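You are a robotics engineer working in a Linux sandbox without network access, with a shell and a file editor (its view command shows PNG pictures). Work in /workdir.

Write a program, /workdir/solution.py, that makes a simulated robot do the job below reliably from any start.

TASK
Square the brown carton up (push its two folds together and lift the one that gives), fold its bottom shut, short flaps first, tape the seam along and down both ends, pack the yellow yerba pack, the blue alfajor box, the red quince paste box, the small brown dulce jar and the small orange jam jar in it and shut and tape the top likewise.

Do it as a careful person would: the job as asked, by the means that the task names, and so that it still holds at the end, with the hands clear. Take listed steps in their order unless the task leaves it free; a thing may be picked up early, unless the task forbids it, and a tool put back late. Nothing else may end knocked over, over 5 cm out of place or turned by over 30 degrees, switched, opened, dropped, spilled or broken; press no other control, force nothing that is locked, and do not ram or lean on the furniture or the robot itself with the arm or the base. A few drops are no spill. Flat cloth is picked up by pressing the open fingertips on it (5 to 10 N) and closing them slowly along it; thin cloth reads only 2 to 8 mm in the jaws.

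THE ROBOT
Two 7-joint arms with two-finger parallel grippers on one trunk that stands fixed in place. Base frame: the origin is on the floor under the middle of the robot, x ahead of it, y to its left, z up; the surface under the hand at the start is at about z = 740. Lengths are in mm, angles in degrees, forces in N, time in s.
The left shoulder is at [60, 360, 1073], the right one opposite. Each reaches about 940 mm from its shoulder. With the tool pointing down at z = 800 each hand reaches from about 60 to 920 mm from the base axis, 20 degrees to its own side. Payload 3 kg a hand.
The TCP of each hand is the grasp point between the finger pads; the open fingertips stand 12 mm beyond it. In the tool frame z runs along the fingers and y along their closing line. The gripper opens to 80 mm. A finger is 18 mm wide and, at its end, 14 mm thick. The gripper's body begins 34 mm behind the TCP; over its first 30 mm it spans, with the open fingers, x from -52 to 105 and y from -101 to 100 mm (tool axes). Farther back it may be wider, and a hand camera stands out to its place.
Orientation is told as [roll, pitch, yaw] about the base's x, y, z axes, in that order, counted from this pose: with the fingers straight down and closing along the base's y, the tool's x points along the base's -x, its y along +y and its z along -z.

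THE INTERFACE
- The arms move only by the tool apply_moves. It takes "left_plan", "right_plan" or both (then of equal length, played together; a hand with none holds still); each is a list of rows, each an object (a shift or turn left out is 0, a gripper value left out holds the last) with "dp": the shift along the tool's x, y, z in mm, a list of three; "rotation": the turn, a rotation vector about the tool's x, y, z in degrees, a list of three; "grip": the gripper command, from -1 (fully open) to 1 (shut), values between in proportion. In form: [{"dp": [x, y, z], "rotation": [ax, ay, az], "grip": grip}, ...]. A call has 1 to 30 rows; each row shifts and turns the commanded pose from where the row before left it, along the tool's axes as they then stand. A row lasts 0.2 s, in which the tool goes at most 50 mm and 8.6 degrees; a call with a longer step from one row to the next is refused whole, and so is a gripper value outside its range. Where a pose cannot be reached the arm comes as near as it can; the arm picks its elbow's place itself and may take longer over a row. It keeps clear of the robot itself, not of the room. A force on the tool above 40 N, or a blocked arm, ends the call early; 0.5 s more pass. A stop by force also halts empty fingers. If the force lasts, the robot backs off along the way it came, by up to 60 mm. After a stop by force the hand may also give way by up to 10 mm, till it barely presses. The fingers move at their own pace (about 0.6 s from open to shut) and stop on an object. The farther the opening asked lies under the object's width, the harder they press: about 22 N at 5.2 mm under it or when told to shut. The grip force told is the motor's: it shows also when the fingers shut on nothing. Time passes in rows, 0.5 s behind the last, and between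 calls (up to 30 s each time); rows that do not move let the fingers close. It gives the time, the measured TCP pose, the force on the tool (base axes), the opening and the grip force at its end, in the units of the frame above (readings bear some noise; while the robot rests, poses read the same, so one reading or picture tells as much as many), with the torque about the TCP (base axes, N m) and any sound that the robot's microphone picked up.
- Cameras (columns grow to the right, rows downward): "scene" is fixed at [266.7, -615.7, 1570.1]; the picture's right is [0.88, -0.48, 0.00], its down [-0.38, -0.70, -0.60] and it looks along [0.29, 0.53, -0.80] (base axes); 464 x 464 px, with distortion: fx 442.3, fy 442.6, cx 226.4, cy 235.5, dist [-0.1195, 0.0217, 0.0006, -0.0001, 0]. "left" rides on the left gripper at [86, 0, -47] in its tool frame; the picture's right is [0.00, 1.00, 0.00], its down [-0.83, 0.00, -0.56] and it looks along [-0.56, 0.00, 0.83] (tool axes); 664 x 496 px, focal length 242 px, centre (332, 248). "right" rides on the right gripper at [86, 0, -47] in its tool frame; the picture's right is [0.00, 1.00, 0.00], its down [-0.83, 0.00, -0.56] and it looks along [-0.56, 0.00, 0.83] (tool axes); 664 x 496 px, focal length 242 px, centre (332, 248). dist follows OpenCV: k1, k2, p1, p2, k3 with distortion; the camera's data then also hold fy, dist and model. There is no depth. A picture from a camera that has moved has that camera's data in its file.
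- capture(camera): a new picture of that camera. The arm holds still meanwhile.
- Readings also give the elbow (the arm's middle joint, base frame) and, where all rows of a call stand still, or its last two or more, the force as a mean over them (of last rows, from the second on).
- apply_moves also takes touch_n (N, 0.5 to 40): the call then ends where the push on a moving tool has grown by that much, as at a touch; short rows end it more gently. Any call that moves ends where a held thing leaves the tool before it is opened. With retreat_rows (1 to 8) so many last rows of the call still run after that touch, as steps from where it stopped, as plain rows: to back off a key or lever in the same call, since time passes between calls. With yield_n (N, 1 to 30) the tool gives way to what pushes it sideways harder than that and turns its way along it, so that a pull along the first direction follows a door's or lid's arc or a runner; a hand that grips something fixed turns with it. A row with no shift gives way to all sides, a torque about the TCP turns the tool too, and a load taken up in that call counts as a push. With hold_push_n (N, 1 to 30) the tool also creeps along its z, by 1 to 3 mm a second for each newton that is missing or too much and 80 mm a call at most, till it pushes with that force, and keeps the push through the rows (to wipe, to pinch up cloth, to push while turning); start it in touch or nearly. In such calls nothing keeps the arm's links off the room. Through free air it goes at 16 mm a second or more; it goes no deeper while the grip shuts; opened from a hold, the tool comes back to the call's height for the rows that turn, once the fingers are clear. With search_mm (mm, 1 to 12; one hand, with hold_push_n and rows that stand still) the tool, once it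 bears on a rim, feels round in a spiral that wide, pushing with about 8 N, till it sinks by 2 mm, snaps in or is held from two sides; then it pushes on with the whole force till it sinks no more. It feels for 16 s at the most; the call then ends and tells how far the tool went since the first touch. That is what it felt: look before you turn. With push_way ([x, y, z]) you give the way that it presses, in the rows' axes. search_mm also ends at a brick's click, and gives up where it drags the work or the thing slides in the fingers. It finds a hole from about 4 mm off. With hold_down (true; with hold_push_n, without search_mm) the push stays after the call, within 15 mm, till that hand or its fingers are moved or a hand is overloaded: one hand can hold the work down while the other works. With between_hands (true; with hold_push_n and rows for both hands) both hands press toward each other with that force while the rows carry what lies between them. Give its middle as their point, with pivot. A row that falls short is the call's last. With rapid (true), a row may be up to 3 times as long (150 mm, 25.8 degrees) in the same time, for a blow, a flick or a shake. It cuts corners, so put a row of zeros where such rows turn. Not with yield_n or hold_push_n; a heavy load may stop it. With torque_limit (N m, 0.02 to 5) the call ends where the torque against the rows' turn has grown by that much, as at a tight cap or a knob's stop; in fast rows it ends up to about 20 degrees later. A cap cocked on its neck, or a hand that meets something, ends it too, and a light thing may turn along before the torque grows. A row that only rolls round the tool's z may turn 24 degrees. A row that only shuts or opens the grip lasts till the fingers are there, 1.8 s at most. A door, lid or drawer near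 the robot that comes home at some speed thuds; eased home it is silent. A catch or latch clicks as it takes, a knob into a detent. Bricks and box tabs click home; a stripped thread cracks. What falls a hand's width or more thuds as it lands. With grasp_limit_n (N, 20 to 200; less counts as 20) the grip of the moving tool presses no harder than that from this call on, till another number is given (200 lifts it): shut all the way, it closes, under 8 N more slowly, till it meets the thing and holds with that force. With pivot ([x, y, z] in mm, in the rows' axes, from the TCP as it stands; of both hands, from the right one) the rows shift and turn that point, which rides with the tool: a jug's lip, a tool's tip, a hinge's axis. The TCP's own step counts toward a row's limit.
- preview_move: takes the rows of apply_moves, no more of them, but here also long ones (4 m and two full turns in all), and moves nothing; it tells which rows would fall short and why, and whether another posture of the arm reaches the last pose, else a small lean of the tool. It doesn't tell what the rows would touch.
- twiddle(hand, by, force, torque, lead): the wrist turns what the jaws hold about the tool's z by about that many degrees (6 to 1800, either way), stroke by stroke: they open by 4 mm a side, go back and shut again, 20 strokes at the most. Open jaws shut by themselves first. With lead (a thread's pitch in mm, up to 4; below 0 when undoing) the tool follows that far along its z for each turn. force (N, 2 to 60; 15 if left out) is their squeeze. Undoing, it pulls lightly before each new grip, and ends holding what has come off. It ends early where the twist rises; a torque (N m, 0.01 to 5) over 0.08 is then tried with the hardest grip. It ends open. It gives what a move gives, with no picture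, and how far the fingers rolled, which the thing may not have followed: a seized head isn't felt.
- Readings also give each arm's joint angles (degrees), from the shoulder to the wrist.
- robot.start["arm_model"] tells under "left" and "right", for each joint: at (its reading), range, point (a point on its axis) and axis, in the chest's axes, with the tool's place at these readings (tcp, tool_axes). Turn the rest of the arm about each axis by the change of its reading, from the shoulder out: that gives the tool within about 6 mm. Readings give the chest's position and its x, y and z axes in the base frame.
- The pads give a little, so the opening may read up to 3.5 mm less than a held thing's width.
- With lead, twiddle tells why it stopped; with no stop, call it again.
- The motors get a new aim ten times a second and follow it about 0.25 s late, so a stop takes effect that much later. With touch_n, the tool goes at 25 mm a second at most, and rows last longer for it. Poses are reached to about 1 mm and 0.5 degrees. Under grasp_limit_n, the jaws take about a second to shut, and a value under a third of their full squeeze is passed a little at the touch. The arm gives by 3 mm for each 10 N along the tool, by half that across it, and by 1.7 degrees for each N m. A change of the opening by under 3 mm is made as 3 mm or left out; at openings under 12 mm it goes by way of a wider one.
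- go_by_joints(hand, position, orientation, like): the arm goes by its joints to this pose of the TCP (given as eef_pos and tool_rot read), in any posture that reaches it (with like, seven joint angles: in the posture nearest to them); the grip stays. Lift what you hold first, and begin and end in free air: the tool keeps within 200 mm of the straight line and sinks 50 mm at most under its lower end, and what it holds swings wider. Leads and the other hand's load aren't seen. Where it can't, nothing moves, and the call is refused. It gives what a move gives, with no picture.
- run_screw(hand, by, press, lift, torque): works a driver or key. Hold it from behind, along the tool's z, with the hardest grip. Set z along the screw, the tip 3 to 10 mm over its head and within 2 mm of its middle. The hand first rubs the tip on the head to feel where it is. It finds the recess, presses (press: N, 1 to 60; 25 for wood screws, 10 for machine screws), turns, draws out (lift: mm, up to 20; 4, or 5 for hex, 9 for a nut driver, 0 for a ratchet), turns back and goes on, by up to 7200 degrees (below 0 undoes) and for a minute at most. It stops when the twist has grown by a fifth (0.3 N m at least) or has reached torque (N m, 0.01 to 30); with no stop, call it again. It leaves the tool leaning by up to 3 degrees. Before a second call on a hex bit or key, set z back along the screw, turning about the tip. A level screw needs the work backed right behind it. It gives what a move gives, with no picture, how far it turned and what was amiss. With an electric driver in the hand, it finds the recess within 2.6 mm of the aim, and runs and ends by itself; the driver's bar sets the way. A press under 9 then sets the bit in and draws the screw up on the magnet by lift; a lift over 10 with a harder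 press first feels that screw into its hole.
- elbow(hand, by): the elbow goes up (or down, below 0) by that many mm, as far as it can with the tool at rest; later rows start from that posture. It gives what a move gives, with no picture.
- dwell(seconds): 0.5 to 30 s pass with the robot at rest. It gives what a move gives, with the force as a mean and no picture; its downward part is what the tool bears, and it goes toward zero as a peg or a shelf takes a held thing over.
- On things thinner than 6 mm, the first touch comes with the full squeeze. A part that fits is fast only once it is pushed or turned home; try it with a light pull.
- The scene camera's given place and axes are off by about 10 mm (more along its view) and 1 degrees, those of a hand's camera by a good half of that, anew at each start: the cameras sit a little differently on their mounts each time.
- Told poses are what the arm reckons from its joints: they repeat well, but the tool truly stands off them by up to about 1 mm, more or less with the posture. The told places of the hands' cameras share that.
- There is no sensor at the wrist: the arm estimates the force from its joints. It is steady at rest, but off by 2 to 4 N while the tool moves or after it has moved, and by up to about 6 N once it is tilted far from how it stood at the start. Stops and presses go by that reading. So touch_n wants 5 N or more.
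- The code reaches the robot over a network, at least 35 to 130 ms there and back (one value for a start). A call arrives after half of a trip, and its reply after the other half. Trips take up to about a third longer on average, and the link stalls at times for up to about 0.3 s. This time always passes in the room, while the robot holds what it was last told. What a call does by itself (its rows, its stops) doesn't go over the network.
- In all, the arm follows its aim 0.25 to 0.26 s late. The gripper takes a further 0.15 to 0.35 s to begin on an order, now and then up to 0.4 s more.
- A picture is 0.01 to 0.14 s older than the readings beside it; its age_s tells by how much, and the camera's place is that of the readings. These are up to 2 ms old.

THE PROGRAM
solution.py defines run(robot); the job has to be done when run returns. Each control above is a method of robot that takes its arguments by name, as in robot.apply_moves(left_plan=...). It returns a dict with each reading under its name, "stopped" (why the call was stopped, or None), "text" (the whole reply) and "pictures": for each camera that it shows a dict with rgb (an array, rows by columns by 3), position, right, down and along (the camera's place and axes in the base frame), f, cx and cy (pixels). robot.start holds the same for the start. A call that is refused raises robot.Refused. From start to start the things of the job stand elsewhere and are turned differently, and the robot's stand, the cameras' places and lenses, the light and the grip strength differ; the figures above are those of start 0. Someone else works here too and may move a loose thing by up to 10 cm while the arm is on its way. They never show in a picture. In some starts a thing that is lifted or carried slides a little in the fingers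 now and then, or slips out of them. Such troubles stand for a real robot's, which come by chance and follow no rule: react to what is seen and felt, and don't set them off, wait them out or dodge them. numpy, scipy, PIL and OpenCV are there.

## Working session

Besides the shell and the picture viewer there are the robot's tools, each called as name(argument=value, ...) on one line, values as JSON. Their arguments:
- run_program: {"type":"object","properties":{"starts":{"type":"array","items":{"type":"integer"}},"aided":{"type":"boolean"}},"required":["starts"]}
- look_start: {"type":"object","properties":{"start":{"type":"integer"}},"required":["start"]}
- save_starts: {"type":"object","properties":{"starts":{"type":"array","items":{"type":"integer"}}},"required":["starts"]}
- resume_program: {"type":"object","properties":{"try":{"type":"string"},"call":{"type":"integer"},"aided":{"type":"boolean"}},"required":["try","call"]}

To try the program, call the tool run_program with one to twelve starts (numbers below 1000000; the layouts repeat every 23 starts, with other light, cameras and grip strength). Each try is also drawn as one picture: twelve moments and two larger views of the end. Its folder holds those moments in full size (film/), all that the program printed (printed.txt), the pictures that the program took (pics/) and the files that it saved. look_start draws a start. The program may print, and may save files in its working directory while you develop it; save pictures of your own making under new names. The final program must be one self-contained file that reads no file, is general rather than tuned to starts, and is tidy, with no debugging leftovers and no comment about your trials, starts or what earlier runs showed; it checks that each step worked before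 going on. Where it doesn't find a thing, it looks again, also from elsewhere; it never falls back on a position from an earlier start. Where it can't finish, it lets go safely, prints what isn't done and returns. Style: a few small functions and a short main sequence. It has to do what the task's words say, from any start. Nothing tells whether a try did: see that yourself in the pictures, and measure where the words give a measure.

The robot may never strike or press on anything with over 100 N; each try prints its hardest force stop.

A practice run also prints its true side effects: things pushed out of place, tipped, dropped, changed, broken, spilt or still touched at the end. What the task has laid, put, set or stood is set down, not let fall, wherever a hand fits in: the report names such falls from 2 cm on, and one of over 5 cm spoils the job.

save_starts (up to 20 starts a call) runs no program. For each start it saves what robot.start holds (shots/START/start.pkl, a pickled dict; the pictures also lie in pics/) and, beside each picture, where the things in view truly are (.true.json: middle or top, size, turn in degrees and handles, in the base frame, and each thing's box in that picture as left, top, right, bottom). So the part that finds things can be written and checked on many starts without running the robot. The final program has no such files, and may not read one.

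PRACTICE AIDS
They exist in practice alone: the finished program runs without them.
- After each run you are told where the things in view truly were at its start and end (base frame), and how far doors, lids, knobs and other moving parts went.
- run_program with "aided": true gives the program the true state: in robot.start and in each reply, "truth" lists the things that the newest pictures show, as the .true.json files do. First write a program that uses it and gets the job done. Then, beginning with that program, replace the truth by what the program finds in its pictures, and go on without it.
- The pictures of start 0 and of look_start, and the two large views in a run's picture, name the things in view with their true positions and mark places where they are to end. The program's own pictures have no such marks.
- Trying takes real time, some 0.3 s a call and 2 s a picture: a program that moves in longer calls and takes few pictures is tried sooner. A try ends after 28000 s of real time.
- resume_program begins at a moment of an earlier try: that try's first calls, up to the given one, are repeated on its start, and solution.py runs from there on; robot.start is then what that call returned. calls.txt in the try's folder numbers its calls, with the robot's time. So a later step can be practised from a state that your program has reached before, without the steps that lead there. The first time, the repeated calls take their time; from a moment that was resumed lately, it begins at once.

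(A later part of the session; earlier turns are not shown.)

View /workdir/dev/m0.png

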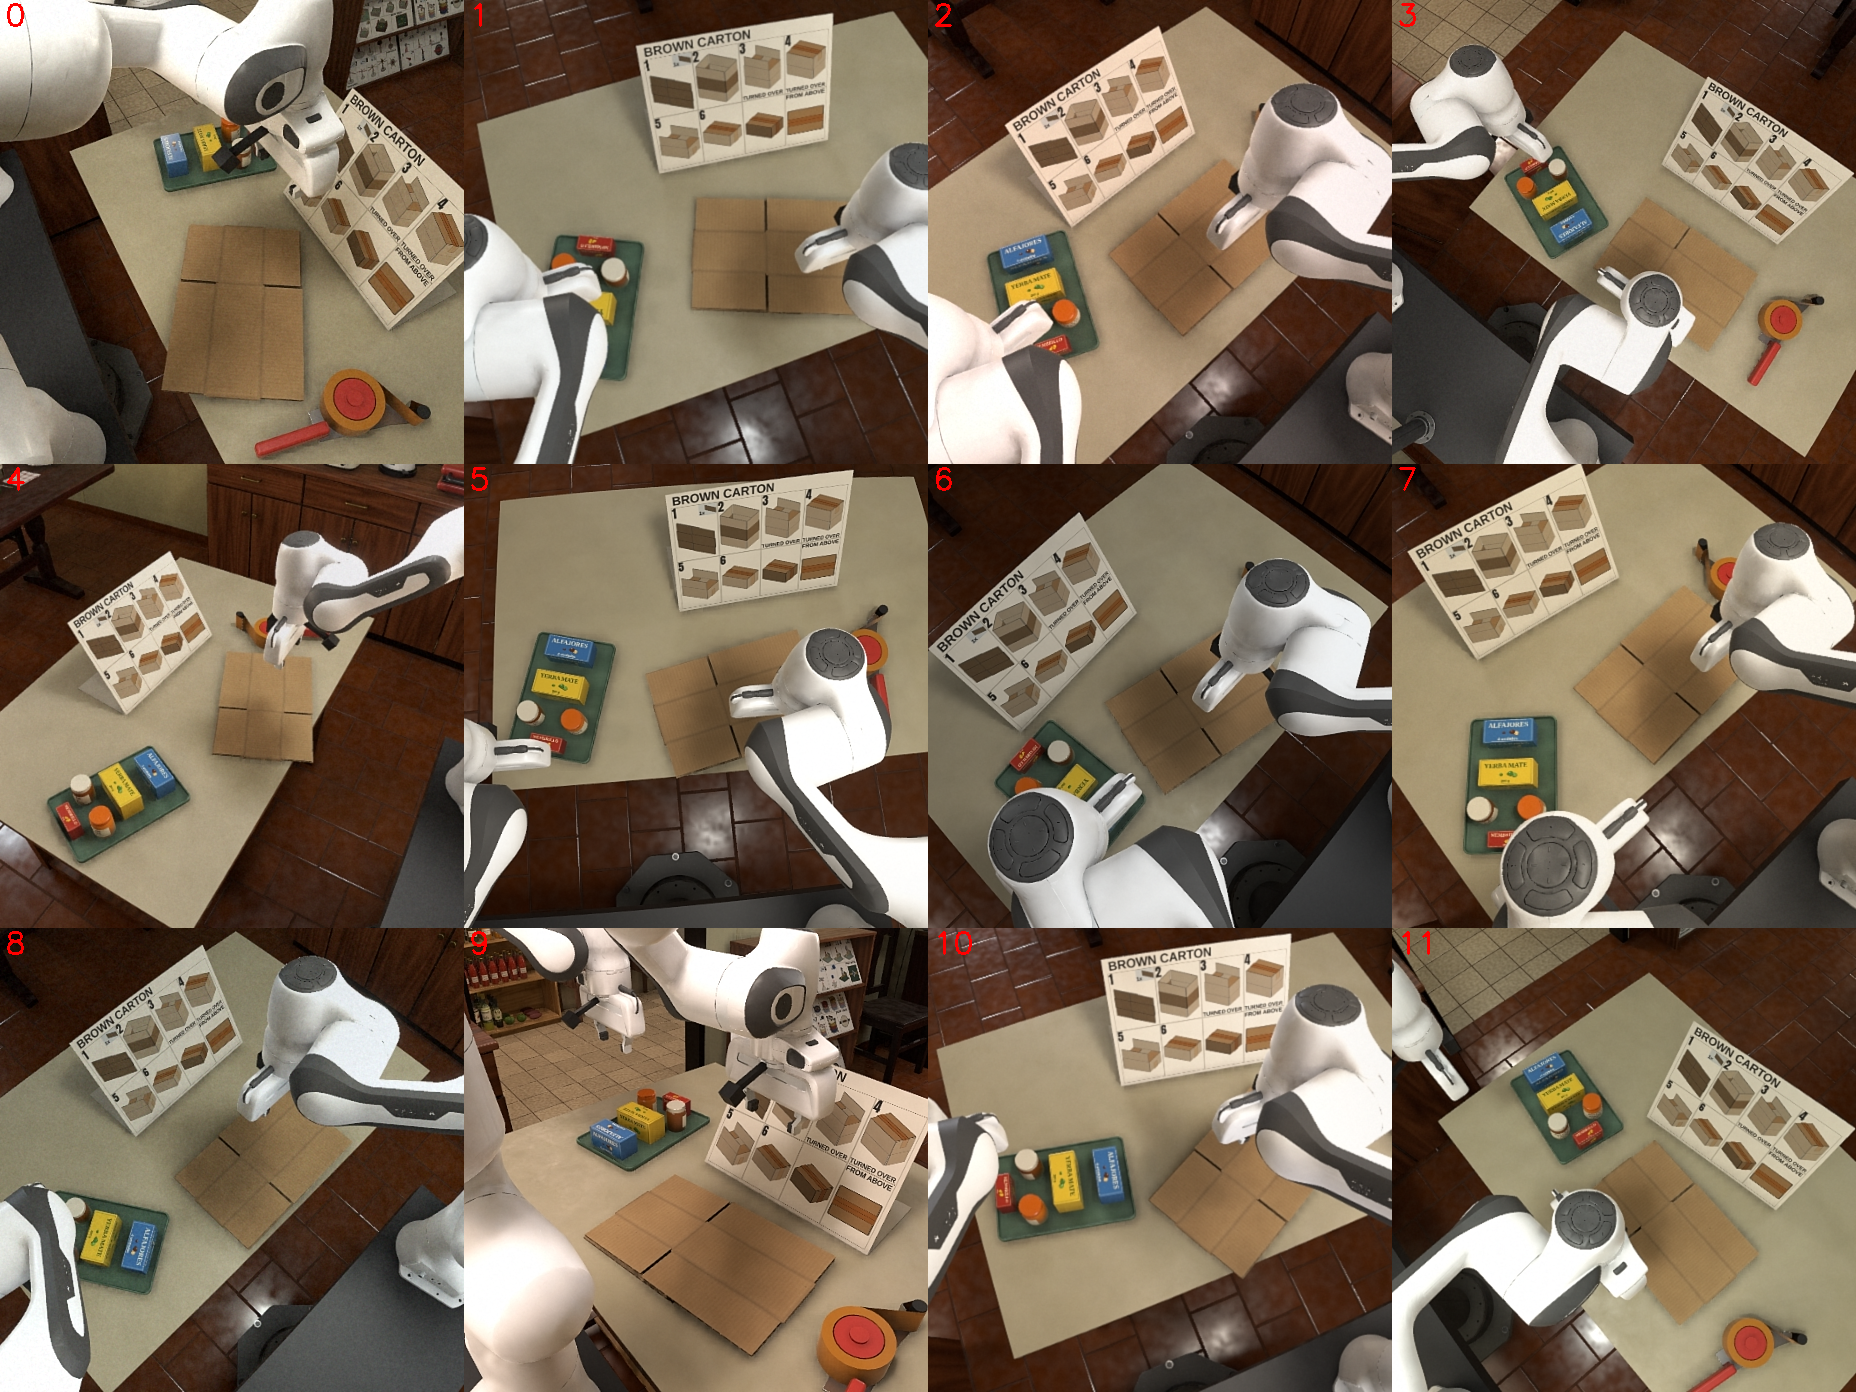

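View /workdir/dev/m1.png

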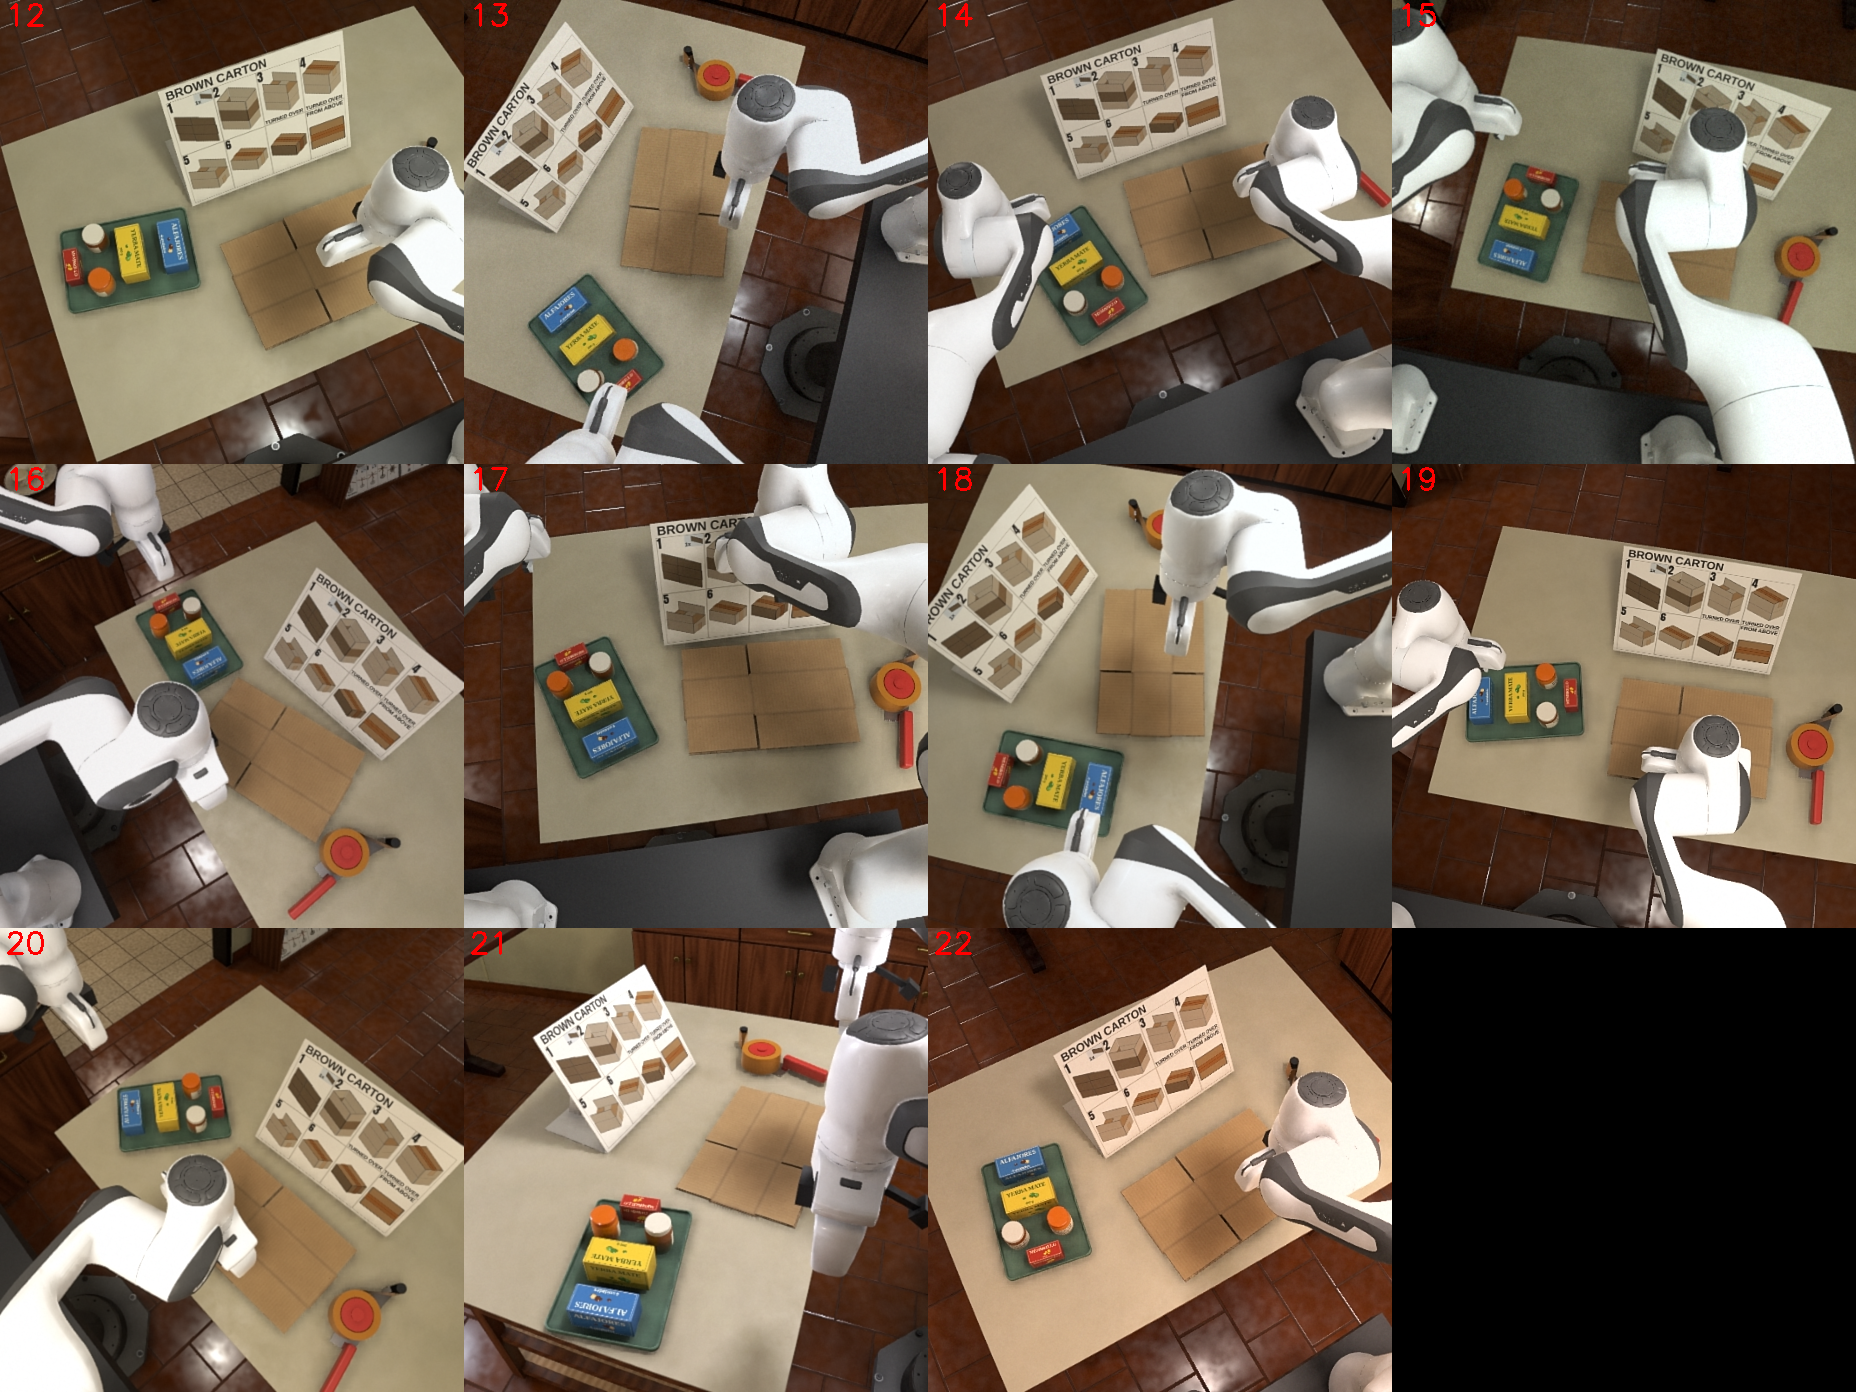

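```bash
cd /workdir; cat > dev/lib0.py <<'E'
import numpy as np, cv2, time, json, os, pickle
from scipy.spatial.transform import Rotation as Rot
R0 = np.diag([-1.0, 1.0, -1.0])
Z = np.array([0, 0, 1.0])
def unit(v):
    v = np.asarray(v, float); return v / np.linalg.norm(v)
def rpy2R(a): return Rot.from_euler('xyz', a, degrees=True).as_matrix() @ R0
def R2rpy(R): return Rot.from_matrix(R @ R0).as_euler('xyz', degrees=True)
def turn(axis, deg): return Rot.from_rotvec(unit(axis) * np.radians(deg)).as_matrix()
def frame(z, x):
    z = unit(z); x = np.asarray(x, float); x = unit(x - z * (x @ z)); return np.column_stack([x, np.cross(z, x), z])
def look_pose(campos, target, upish):
    al = unit(np.asarray(target, float) - campos)
    dn = unit(-np.asarray(upish, float) + al * (np.asarray(upish, float) @ al))
    rt = np.cross(dn, al)
    C = np.column_stack([rt, dn, al])
    Ct = np.column_stack([[0, 1, 0], unit([-0.827, 0, -0.562]), unit([-0.562, 0, 0.827])])
    R = C @ Ct.T
    return np.asarray(campos, float) - R @ np.array([86, 0, -47.0]), R
class Rig:
    def __init__(s, robot):
        s.r = robot; s.last = robot.start; s.n = 0
    def pose(s, h): return np.array(s.last[h + '_eef_pos'], float), rpy2R(s.last[h + '_tool_rot'])
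    def force(s, h): return np.array(s.last[h + '_wrist_force'], float)
    def take(s, rep):
        s.n += 1
        if 'left_eef_pos' in rep: s.last = rep
        return rep
    def rows(s, h, poses, start=None):
        p, R = start or s.pose(h); out = []
        for q, Q in poses:
            out.append({'dp': (R.T @ (q - p)).tolist(), 'rotation': np.degrees(Rot.from_matrix(R.T @ Q).as_rotvec()).tolist()})
            p, R = q, Q
        return out
    def path(s, goals, step=45, ang=8):
        """goals: {hand: [(p,R),...]} equal lengths"""
        cur = {h: s.pose(h) for h in goals}; out = {h: [] for h in goals}
        for k in range(len(next(iter(goals.values())))):
            n = 1; seg = {}
            for h in goals:
                p, R = cur[h]; q, Q = goals[h][k]
                q = p if q is None else np.asarray(q, float); Q = R if Q is None else Q
                rv = Rot.from_matrix(R.T @ Q).as_rotvec()
                n = max(n, int(np.ceil(np.linalg.norm(q - p) / step)), int(np.ceil(np.degrees(np.linalg.norm(rv)) / ang)))
                seg[h] = (p, R, q, rv); cur[h] = (q, Q)
            for h, (p, R, q, rv) in seg.items():
                out[h] += [(p + (q - p) * i / n, R @ Rot.from_rotvec(rv * i / n).as_matrix()) for i in range(1, n + 1)]
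        return out
    def move(s, left=None, right=None, step=45, ang=8, grip=None, **kw):
        goals = {h: (g if isinstance(g, list) else [g]) for h, g in (('left', left), ('right', right)) if g is not None}
        P = s.path(goals, step, ang); n = len(next(iter(P.values())))
        for i in range(0, n, 30):
            plans = {h + '_plan': s.rows(h, P[h][i:i + 30]) for h in P}
            for pl in plans.values():
                for r in pl:
                    d = np.linalg.norm(r['dp']); a = np.linalg.norm(r['rotation'])
                    if d > 49.5: r['dp'] = [x * 49.5 / d for x in r['dp']]
                    if a > 8.5: r['rotation'] = [x * 8.5 / a for x in r['rotation']]
                if grip is not None: pl[0]['grip'] = grip
            rep = s.take(s.r.apply_moves(**plans, **kw))
            if rep['stopped']:
                print('  STOP', s.n, rep['stopped']); break
        for h in P:
            e = np.linalg.norm(s.pose(h)[0] - P[h][-1][0])
            ea = np.degrees(Rot.from_matrix(s.pose(h)[1].T @ P[h][-1][1]).magnitude())
            if e > 4 or ea > 2: print('  short', s.n, h, round(e, 1), round(ea, 1), s.last[h + '_joint angles'])
        return rep
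    def grip(s, h, mm, **kw):
        hs = [h] if isinstance(h, str) else h
        return s.take(s.r.apply_moves(**{k + '_plan': [{'grip': float(np.clip(1 - mm / 40, -1, 1))}] for k in hs}, **kw))
    def cap(s, c):
        rep = s.take(s.r.capture(camera=c)); return rep['pictures'][c]
    def show(s, tag=''):
        L = s.last
        print(f"[{s.n}] {tag} t={L['time']}", *[f"| {h[0]} {L[h+'_eef_pos']} {L[h+'_tool_rot']} F{L[h+'_wrist_force']} o{L[h+'_opening']}" for h in ('left', 'right')])
E
cat > dev/e1.py <<'E'
def run(robot):
    g = Rig(robot)
    print(os.getcwd(), os.listdir('.'), os.path.exists('/workdir/dev'))
    print([a for a in dir(robot) if not a.startswith('_')])
    print(json.dumps(robot.start.get('truth'))[:3000])
    t=time.time()
    rep = g.move(right=look_pose(np.array([520,-300,1030.]),[800,-320,870],[-1,0,0]))
    print(rep['text'], rep.keys(), rep['pictures'].keys(), time.time()-t)
    t=time.time()
    rep=robot.capture(camera='right'); print(rep['text'], rep.keys(), time.time()-t)
    g.move(right=look_pose(np.array([560,-160,1030.]),[800,-170,870],[-1,0,0]))
    g.cap('right')
    g.move(right=look_pose(np.array([450,-520,1020.]),[470,-520,740],[-1,0,0]))
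    g.cap('right')
    g.cap('scene')
E
cat dev/lib0.py dev/e1.py > solution.py
```

```text
(no output)
```

run_program(starts=[0], aided=true)

```text
start 0: the program ran to its end; ended at 7 s after 7 calls; force stops 0; side effects: none; picture: runs/004_start0/film.png
truly, at the start (base frame, mm): brown carton middle [521.0, -183.0, 742.0], turned -124.0 degrees; yellow yerba pack middle [627.0, 173.0, 775.0], turned 76.0 degrees; brown carton inside top [484.0, -158.0, 823.0], turned -124.0 degrees; blue alfajor box middle [538.0, 196.0, 771.0], turned 76.0 degrees; red quince paste box middle [758.0, 140.0, 767.0], turned 76.0 degrees; small brown dulce jar middle [687.0, 104.0, 779.0], turned 76.0 degrees; small orange jam jar middle [712.0, 205.0, 779.0], turned 76.0 degrees; green parts tray middle [640.0, 170.0, 746.0], turned 76.0 degrees; brown carton left top flap middle [616.0, -198.0, 748.0], turned to 0.0 degrees (shut 90.0, open 0.0); brown carton front top flap middle [597.0, -233.0, 742.0], turned to 0.0 degrees (shut 90.0, open 0.0); brown carton left wall middle [543.0, -149.0, 748.0], turned to 2.0 degrees (shut 90.0, open 0.0); brown carton back top flap middle [508.0, -366.0, 751.0], turned to 0.0 degrees (shut 90.0, open 0.0); brown carton back wall middle [432.0, -316.0, 751.0], turned to 178.0 degrees (shut 90.0, open 0.0); carton leaflet middle [813.0, -251.0, 873.0], turned -93.0 degrees; brown carton left bottom flap middle [471.0, -101.0, 748.0], turned to 0.0 degrees (shut 90.0, open 0.0); brown carton front bottom flap middle [445.0, -132.0, 742.0], turned to 0.0 degrees (shut 90.0, open 0.0)
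truly, at the end (base frame, mm): brown carton middle [521.0, -183.0, 742.0], turned -124.0 degrees; yellow yerba pack middle [627.0, 173.0, 775.0], turned 76.0 degrees; blue alfajor box middle [538.0, 196.0, 771.0], turned 76.0 degrees; red quince paste box middle [758.0, 140.0, 767.0], turned 76.0 degrees; small brown dulce jar middle [687.0, 104.0, 779.0], turned 76.0 degrees; small orange jam jar middle [712.0, 205.0, 779.0], turned 76.0 degrees; red tape gun middle [507.0, -537.0, 769.0], turned -13.0 degrees; brown carton right top flap middle [483.0, -397.0, 745.0], turned to -0.0 degrees (shut 90.0, open 0.0); brown carton back top flap middle [508.0, -366.0, 751.0], turned to 0.0 degrees (shut 90.0, open 0.0); brown carton right wall middle [410.0, -349.0, 745.0], turned to 2.0 degrees (shut 90.0, open 0.0); brown carton back wall middle [432.0, -316.0, 751.0], turned to 178.0 degrees (shut 90.0, open 0.0); green parts tray middle [640.0, 170.0, 746.0], turned 76.0 degrees; brown carton right bottom flap middle [337.0, -300.0, 745.0], turned to -0.0 degrees (shut 90.0, open 0.0); brown carton back bottom flap middle [356.0, -265.0, 751.0], turned to 0.0 degrees (shut 90.0, open 0.0); brown carton front top flap middle [597.0, -233.0, 742.0], turned to 0.0 degrees (shut 90.0, open 0.0); brown carton left top flap middle [616.0, -198.0, 748.0], turned to 0.0 degrees (shut 90.0, open 0.0)
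truly, parts that move: brown carton left top flap turns from 90 (shut) to 0 (open) degrees: 0 at the start, 0 to 0 on the way, 0 at the end; brown carton front top flap turns from 90 (shut) to 0 (open) degrees: 0 at the start, 0 to 0 on the way, 0 at the end; brown carton left wall turns from 90 (shut) to 0 (open) degrees: 2 at the start, 2 to 2 on the way, 2 at the end; brown carton back top flap turns from 90 (shut) to 0 (open) degrees: 0 at the start, 0 to 0 on the way, 0 at the end; brown carton back wall turns from 90 (shut) to 0 (open) degrees: 178 at the start, 178 to 178 on the way, 178 at the end; brown carton left bottom flap turns from 90 (shut) to 0 (open) degrees: 0 at the start, 0 to 0 on the way, 0 at the end; brown carton front bottom flap turns from 90 (shut) to 0 (open) degrees: 0 at the start, 0 to 0 on the way, 0 at the end; brown carton right top flap turns from 90 (shut) to 0 (open) degrees: -0 at the start, -0 to -0 on the way, -0 at the end
: "brown carton left wall", "centre": [543.0, -149.0, 748.0], "moves": "turns", "axis": [-0.83, 0.55, 0.0], "pivot": [499.0, -216.0, 749.0], "now": 2.0, "shut_open": [90.0, 0.0]}, {"name": "brown carton back top flap", "centre": [508.0, -366.0, 751.0], "handles": [[535.0, -384.0, 751.0]], "moves": "turns", "axis": [0.55, 0.83, 0.0], "pivot": [475.0, -344.0, 751.0], "now": 0.0, "shut_open": [90.0, 0.0]}, {"name": "brown carton back wall", "centre": [432.0, -316.0, 751.0], "moves": "turns", "axis": [-0.83, 0.55, 0.0], "pivot": [366.0, -415.0, 749.0], "now": 178.0, "shut_open": [90.0, 0.0]}, {"name": "carton leaflet", "centre": [813.0, -251.0, 873.0], "size": [420.0, 193.0, 265.0], "yaw": -93.0, "tilt": 0, "foot_top_z": [740.0, 1005.0]}, {"name": "brown carton left bottom flap", "centre": [471.0, -101.0, 748.0],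 "handles": [[430.0, -104.0, 749.0]], "moves": "turns", "axis": [-0.55, -0.83, 0.03], "pivot": [505.0, -123.0, 748.0], "now": 0.0, "shut_open": [90.0, 0.0]}, {"name": "brown carton front bottom flap", "centre": [445.0, -132.0, 742.0], "handles": [[440.0, -82.0, 742.0]], "moves": "turns", "axis": [0.55, 0.83, 0.0], "pivot": [479.0, -154.0, 742.0], "now": 0.0, "shut_open": [90.0, 0.0]}]
time: 1.5
left_eef_pos: [537.7, 214.1, 1037.6]
left_tool_rot: [0.0, 0.0, -0.1]
left_wrist_force: [0.1, -0.8, 0.1]
left_torque: [0.03, 0.06, 0.0]
left_opening: 80.0
left_grip_force: 0.0
left_joint angles: [10.2, -6.1, 6.7, 130.9, 0.9, 55.1, 16.2]
left_elbow: [105.1, 342.0, 1395.9]
right_eef_pos: [618.0, -300.5, 1025.6]
right_tool_rot: [-7.9, -25.4, 3.2]
right_wrist_force: [-1.6, 0.2, 0.4]
right_torque: [-0.25, -0.08, 0.01]
right_opening: 80.0
right_grip_force: 0.1
right_joint angles: [1.8, -2.7, 4.2, 137.4, -24.3, 22.1, 25.4]
right_elbow: [127.1, -351.9, 1393.2]
right joints allow a turn about the tool's z of: [90.0, -230.0]
chest position: [0.2, -0.1, 1073.0]
chest axes: [[1.0, 0.0, -0.0001], [0.0, 1.0, 0.0001], [0.0001, -0.0001, 1.0]] dict_keys(['stopped', 'text', 'time', 'left_eef_pos', 'left_tool_rot', 'left_wrist_force', 'left_torque', 'left_opening', 'left_grip_force', 'left_joint angles', 'left_elbow', 'right_eef_pos', 'right_tool_rot', 'right_wrist_force', 'right_torque', 'right_opening', 'right_grip_force', 'right_joint angles', 'right_elbow', "right joints allow a turn about the tool's z of", 'chest position', 'chest axes', 'truth', 'pictures']) dict_keys([]) 1.4711854457855225
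taken dict_keys(['stopped', 'text', 'taken', 'truth', 'pictures']) 1.1462385654449463
```

```bash
cd /workdir; ls -R runs/004_start0; head -c 600 runs/004_start0/printed.txt; cat runs/004_start0/calls.txt
```

```text
runs/004_start0:
calls.txt
film
film.png
pics
printed.txt
solution.py

runs/004_start0/film:
00_0s.png
01_0s.png
02_6s.png
03_6s.png
04_6s.png
05_6s.png
06_7s.png
07_7s.png
08_7s.png
09_7s.png
10_7s.png
11_7s.png

runs/004_start0/pics:
000_left.json
000_left.png
000_right.json
000_right.png
000_scene.json
000_scene.png
002_right.json
002_right.png
004_right.json
004_right.png
007_right.json
007_right.png
008_scene.json
008_scene.png
/workdir/runs/004_start0 ['.link', 'solution.py', 'printed.txt', 'pics'] True
['Refused', 'start']
[{"name": "brown carton", "centre": [521.0, -183.0, 742.0], "size": [240.0, 101.0, 4.0], "yaw": -124.0, "tilt": 0, "foot_top_z": [740.0, 743.0]}, {"name": "yellow yerba pack", "centre": [627.0, 173.0, 775.0], "size": [115.0, 55.0, 60.0], "yaw": 76.0, "tilt": 0, "foot_top_z": [745.0, 805.0]}, {"name": "brown carton inside", "top": [484.0, -158.0, 823.0], "size": [228.0, 148.0], "yaw": -124.0}, {"name": "blue alfajor box", "centre": [538.0, 196.0, 771.0], "size": [110.0, 52.0, 52.0], "yaw": 76.0, "1 1.5 s apply_moves
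2 1.6 s capture
3 3.0 s apply_moves
4 3.1 s capture
5 6.4 s apply_moves
6 6.5 s capture
7 6.5 s capture
```

View /workdir/runs/004_start0/film.png

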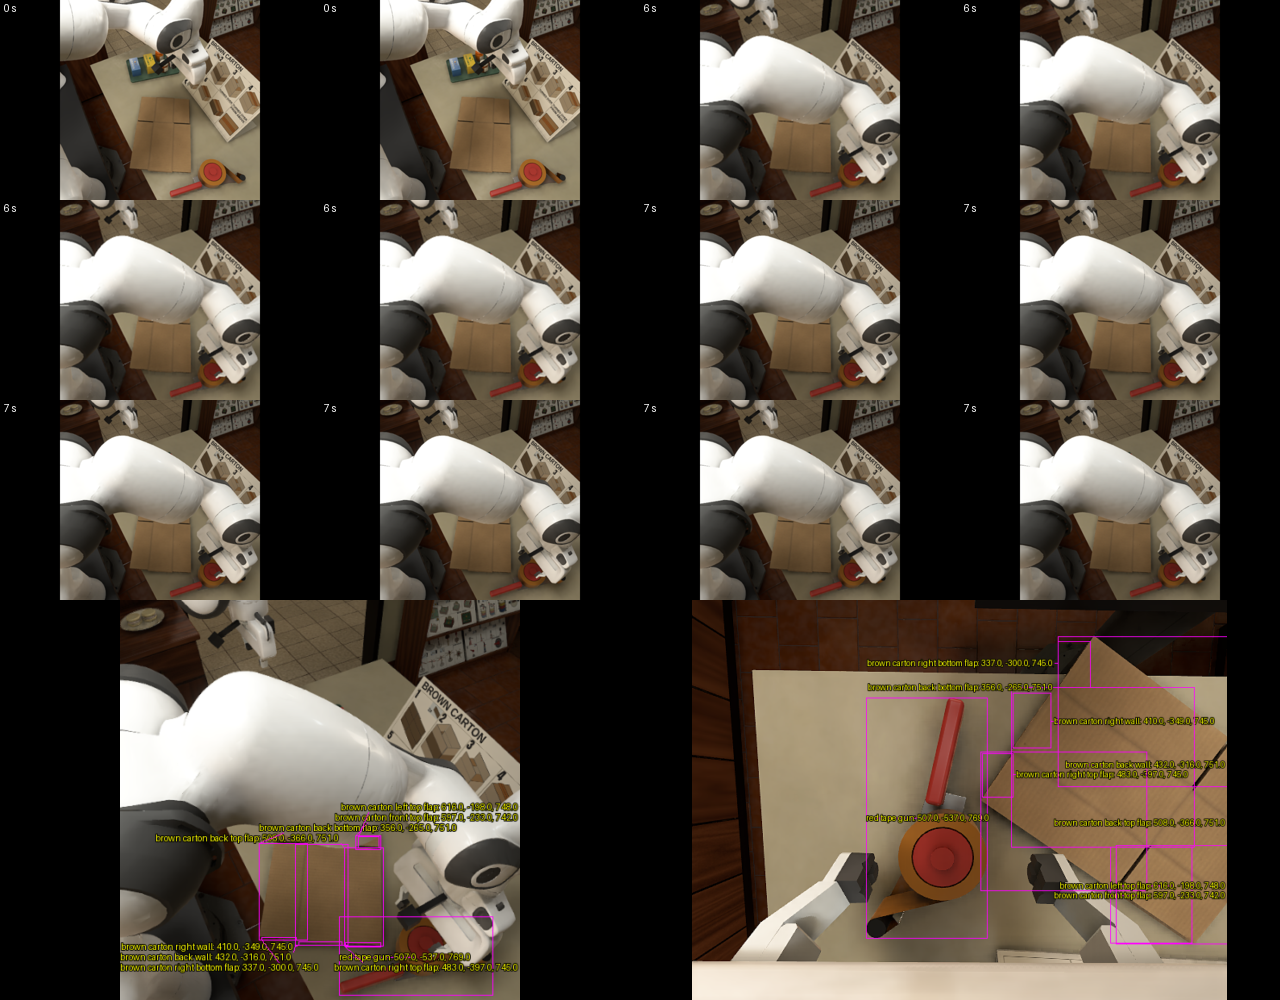

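```bash
cd /workdir; cat > dev/v.py <<'E'
#!/usr/bin/env python3
"""v.py out cols scale files... ; file spec: path[:x0,y0,x1,y1][@r]"""
import sys,cv2,numpy as np,os
out,cols,sc=sys.argv[1],int(sys.argv[2]),float(sys.argv[3])
ims=[]
for f in sys.argv[4:]:
    rot=f.endswith('@r'); f=f[:-2] if rot else f
    box=None
    if ':' in f: f,b=f.split(':'); box=[int(x) for x in b.split(',')]
    im=cv2.imread(f)
    if box: im=im[box[1]:box[3],box[0]:box[2]]
    if rot: im=im[::-1,::-1]
    im=cv2.resize(np.ascontiguousarray(im),None,fx=sc,fy=sc,interpolation=cv2.INTER_CUBIC if sc>1 else cv2.INTER_AREA)
    cv2.putText(im,os.path.basename(f)[:-4],(3,14),0,0.5,(0,255,255),1)
    ims.append(im)
H=max(i.shape[0] for i in ims);W=max(i.shape[1] for i in ims)
ims=[cv2.copyMakeBorder(i,0,H-i.shape[0],0,W-i.shape[1],0) for i in ims]
while len(ims)%cols: ims.append(np.zeros_like(ims[0]))
cv2.imwrite(out,np.vstack([np.hstack(ims[r:r+cols]) for r in range(0,len(ims),cols)]))
E
chmod +x dev/v.py; P=runs/004_start0/pics; dev/v.py dev/a.png 1 2.2 $P/002_right.png:150,40,664,420@r $P/004_right.png:50,40,564,420@r; dev/v.py dev/b.png 1 3 $P/007_right.png:170,90,420,450@r
```

```text
(no output)
```

View /workdir/dev/a.png

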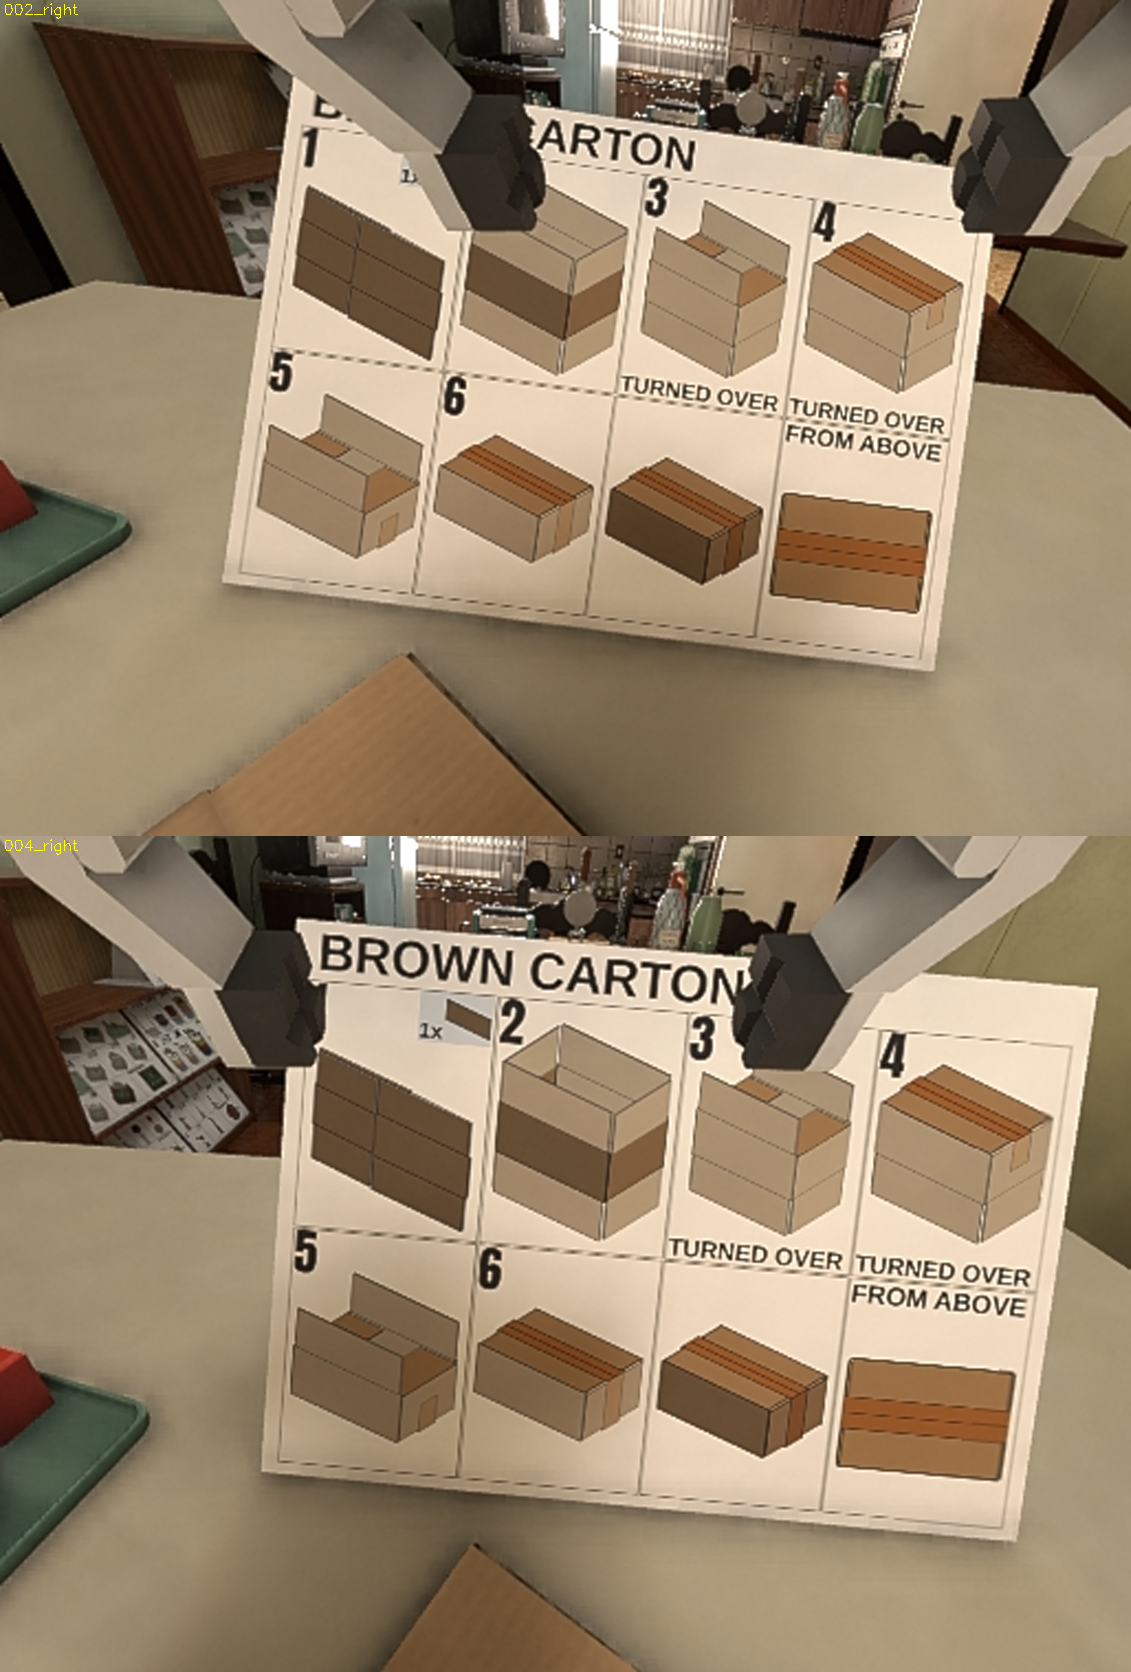

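View /workdir/dev/b.png

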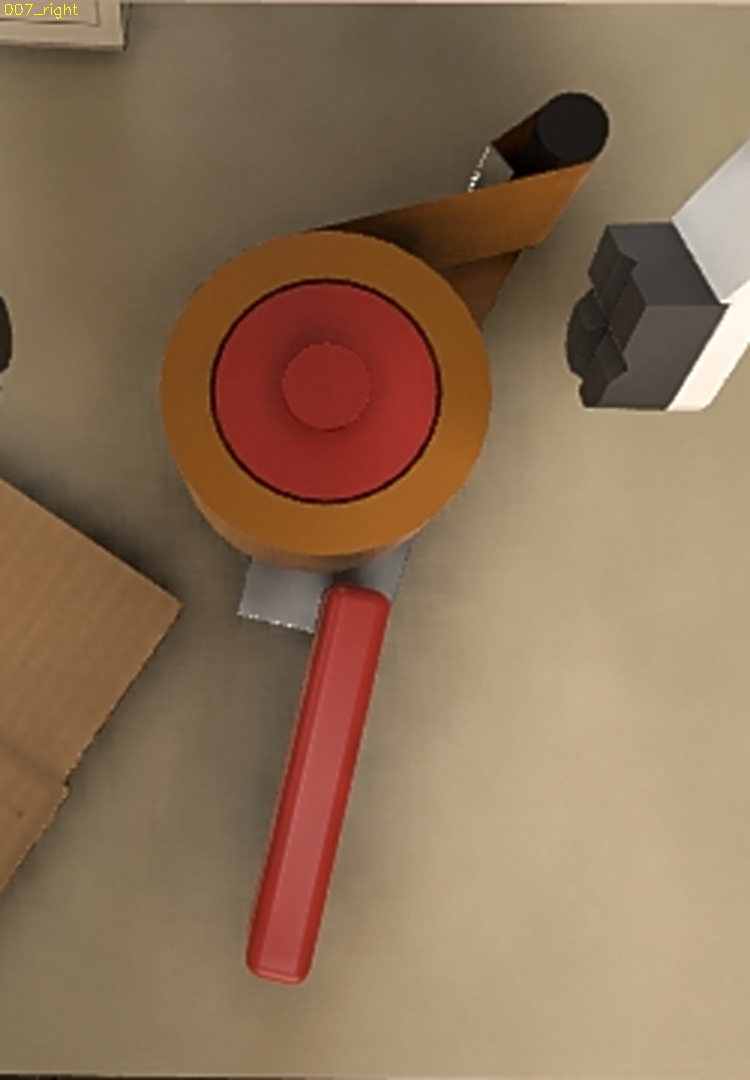

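```bash
cd /workdir; cat > dev/e2.py <<'E'
def truth(rep, name):
    for t in rep.get('truth', []):
        if t['name'] == name: return t
def run(robot):
    g = Rig(robot)
    g.move(right=look_pose(np.array([520,-560,1020.]),[540,-560,740],[-1,0,0]))
    rep = robot.capture(camera='right')
    t = truth(rep, 'red tape gun'); print(t)
    c = np.array(t['centre']); a = np.radians(t['yaw'])
    ex = np.array([np.cos(a), np.sin(a), 0]); ey = np.cross(Z, ex)
    def view(cam, tgt, up):
        P = look_pose(c + cam[0]*ex + cam[1]*ey + cam[2]*Z, c + tgt[0]*ex + tgt[1]*ey + tgt[2]*Z, up[0]*ex+up[1]*ey+up[2]*Z)
        p, R = g.pose('right')
        g.move(right=[(np.array([p[0],p[1],max(p[2],900)]), R), (np.array([P[0][0],P[0][1],max(P[0][2],900)]), P[1]), P])
        g.show()
        g.cap('right')
    view([40,0,200],[60,0,0],[-1,0,0])
    view([110,-20,140],[120,-20,0],[-1,0,0])
    view([-40,0,150],[-40,0,0],[-1,0,0])
    view([60,130,110],[80,-20,0],[0,1,0])
    view([60,-150,110],[80,-20,0],[0,-1,0])
    view([140,100,90],[110,-20,0],[0,1,0])
    view([-60,-130,90],[-40,0,0],[0,-1,0])
    view([-60,130,90],[-40,0,0],[0,1,0])
    g.cap('scene')
E
cat dev/lib0.py dev/e2.py > solution.py
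```

```text
(no output)
```

run_program(starts=[19], aided=true)

```text
start 19: the program ran to its end; ended at 32 s after 19 calls; force stops 0; side effects: none; picture: runs/005_start19/film.png
truly, at the start (base frame, mm): brown carton middle [651.0, -203.0, 742.0], turned -90.0 degrees; yellow yerba pack middle [669.0, 169.0, 775.0], turned 13.0 degrees; brown carton inside top [606.0, -203.0, 823.0], turned -90.0 degrees; blue alfajor box middle [648.0, 258.0, 771.0], turned 13.0 degrees; red quince paste box middle [700.0, 37.0, 767.0], turned 13.0 degrees; small brown dulce jar middle [636.0, 83.0, 779.0], turned 13.0 degrees; small orange jam jar middle [737.0, 108.0, 779.0], turned 13.0 degrees; green parts tray middle [672.0, 156.0, 746.0], turned 13.0 degrees; brown carton front bottom flap middle [560.0, -204.0, 742.0], turned to 0.0 degrees (shut 90.0, open 0.0); brown carton back bottom flap middle [561.0, -363.0, 751.0], turned to 0.0 degrees (shut 90.0, open 0.0); brown carton left bottom flap middle [563.0, -163.0, 748.0], turned to 0.0 degrees (shut 90.0, open 0.0); brown carton back wall middle [652.0, -363.0, 751.0], turned to 178.0 degrees (shut 90.0, open 0.0); brown carton left wall middle [651.0, -163.0, 748.0], turned to 2.0 degrees (shut 90.0, open 0.0); brown carton front top flap middle [742.0, -202.0, 742.0], turned to 0.0 degrees (shut 90.0, open 0.0); brown carton left top flap middle [738.0, -162.0, 748.0], turned to 0.0 degrees (shut 90.0, open 0.0); brown carton back top flap middle [744.0, -362.0, 751.0], turned to 0.0 degrees (shut 90.0, open 0.0)
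truly, at the end (base frame, mm): brown carton middle [651.0, -203.0, 742.0], turned -90.0 degrees; yellow yerba pack middle [669.0, 169.0, 775.0], turned 13.0 degrees; brown carton inside top [606.0, -203.0, 823.0], turned -90.0 degrees; blue alfajor box middle [648.0, 258.0, 771.0], turned 13.0 degrees; red quince paste box middle [700.0, 37.0, 767.0], turned 13.0 degrees; small brown dulce jar middle [636.0, 83.0, 779.0], turned 13.0 degrees; small orange jam jar middle [737.0, 108.0, 779.0], turned 13.0 degrees; red tape gun middle [629.0, -585.0, 769.0], turned 0.0 degrees; brown carton back bottom flap middle [561.0, -363.0, 751.0], turned to 0.0 degrees (shut 90.0, open 0.0); brown carton back wall middle [652.0, -363.0, 751.0], turned to 178.0 degrees (shut 90.0, open 0.0); brown carton back top flap middle [744.0, -362.0, 751.0], turned to 0.0 degrees (shut 90.0, open 0.0); green parts tray middle [672.0, 156.0, 746.0], turned 13.0 degrees; brown carton front bottom flap middle [560.0, -204.0, 742.0], turned to 0.0 degrees (shut 90.0, open 0.0); brown carton left bottom flap middle [563.0, -163.0, 748.0], turned to 0.0 degrees (shut 90.0, open 0.0); brown carton front top flap middle [742.0, -202.0, 742.0], turned to 0.0 degrees (shut 90.0, open 0.0); brown carton left wall middle [651.0, -163.0, 748.0], turned to 2.0 degrees (shut 90.0, open 0.0)
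truly, parts that move: brown carton front bottom flap turns from 90 (shut) to 0 (open) degrees: 0 at the start, 0 to 0 on the way, 0 at the end; brown carton back bottom flap turns from 90 (shut) to 0 (open) degrees: 0 at the start, 0 to 0 on the way, 0 at the end; brown carton left bottom flap turns from 90 (shut) to 0 (open) degrees: 0 at the start, 0 to 0 on the way, 0 at the end; brown carton back wall turns from 90 (shut) to 0 (open) degrees: 178 at the start, 178 to 178 on the way, 178 at the end; brown carton left wall turns from 90 (shut) to 0 (open) degrees: 2 at the start, 2 to 2 on the way, 2 at the end; brown carton front top flap turns from 90 (shut) to 0 (open) degrees: 0 at the start, 0 to 0 on the way, 0 at the end; brown carton left top flap turns from 90 (shut) to 0 (open) degrees: 0 at the start, 0 to 0 on the way, 0 at the end; brown carton back top flap turns from 90 (shut) to 0 (open) degrees: 0 at the start, 0 to 0 on the way, 0 at the end
{'name': 'red tape gun', 'centre': [629.0, -585.0, 769.0], 'size': [307.0, 125.0, 58.0], 'yaw': 0.0, 'tilt': 0, 'foot_top_z': [740.0, 798.0], 'handles': [[536.0, -602.0, 769.0]]}
[2]  t=4.5 | l [643.5, 240.6, 1031.6] [0.0, 0.0, 0.0] F[1.1, -0.8, 2.1] o80.2 | r [722.9, -584.9, 887.1] [0.3, 28.5, 0.0] F[1.4, -2.3, -0.8] o80.2
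  short 4 right 101.2 1.7 [-14.2, 72.1, -7.8, 25.9, -1.0, 109.4, -18.4]
[4]  t=5.7 | l [643.6, 240.5, 1031.6] [0.0, 0.0, 0.0] F[1.5, -0.6, 2.2] o80.2 | r [724.4, -585.4, 899.9] [0.3, 28.4, 0.0] F[0.1, -2.2, 0.2] o80.2
[6]  t=8.0 | l [643.8, 240.4, 1031.5] [0.0, 0.0, 0.0] F[0.2, -1.8, 1.2] o80.2 | r [633.7, -585.7, 831.5] [-0.1, 34.3, -0.2] F[0.6, -1.6, -1.5] o80.2
[8]  t=12.1 | l [643.7, 240.6, 1031.6] [0.0, 0.0, 0.0] F[0.7, -1.3, -0.4] o80.2 | r [692.4, -551.2, 863.7] [10.8, -18.9, -93.4] F[-1.0, -1.0, -0.8] o80.2
[10]  t=17.7 | l [643.5, 240.5, 1031.7] [0.0, 0.0, 0.0] F[0.5, -1.3, 0.3] o80.2 | r [693.0, -639.1, 856.8] [-11.0, -14.9, 92.9] F[0.0, 0.7, 1.8] o80.2
[12]  t=23.6 | l [643.4, 240.5, 1031.7] [0.0, 0.0, 0.0] F[0.8, -1.8, 1.2] o80.2 | r [762.7, -581.2, 841.1] [-19.4, -16.4, -84.5] F[-0.1, -0.9, -0.1] o80.2
  short 14 right 119.3 99.2 [13.6, 90.8, -98.6, 59.6, 85.4, 123.0, 118.8]
[14]  t=27.7 | l [643.7, 240.8, 1032.0] [0.0, 0.0, 0.0] F[1.7, -0.6, 2.3] o80.2 | r [676.8, -598.3, 898.8] [-18.6, -20.7, -164.4] F[0.6, -1.8, 0.4] o80.2
[16]  t=31.9 | l [643.7, 240.7, 1032.0] [0.0, 0.0, 0.0] F[0.5, -0.5, 0.4] o80.2 | r [572.6, -551.1, 846.3] [13.4, -19.9, -94.5] F[-2.6, -0.4, -0.1] o80.2
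```

```bash
cd /workdir; P=runs/005_start19/pics; ls $P | grep png; dev/v.py dev/a.png 2 1.3 $(ls $P/0*_right.png | tail -n 8 | sed 's/$/@r/' | sed -n '1p;3p;4p;5p;6p;8p')
```

```text
000_left.png
000_right.png
000_scene.png
002_right.png
004_right.png
007_right.png
009_right.png
012_right.png
015_right.png
018_right.png
020_right.png
023_right.png
024_scene.png
```

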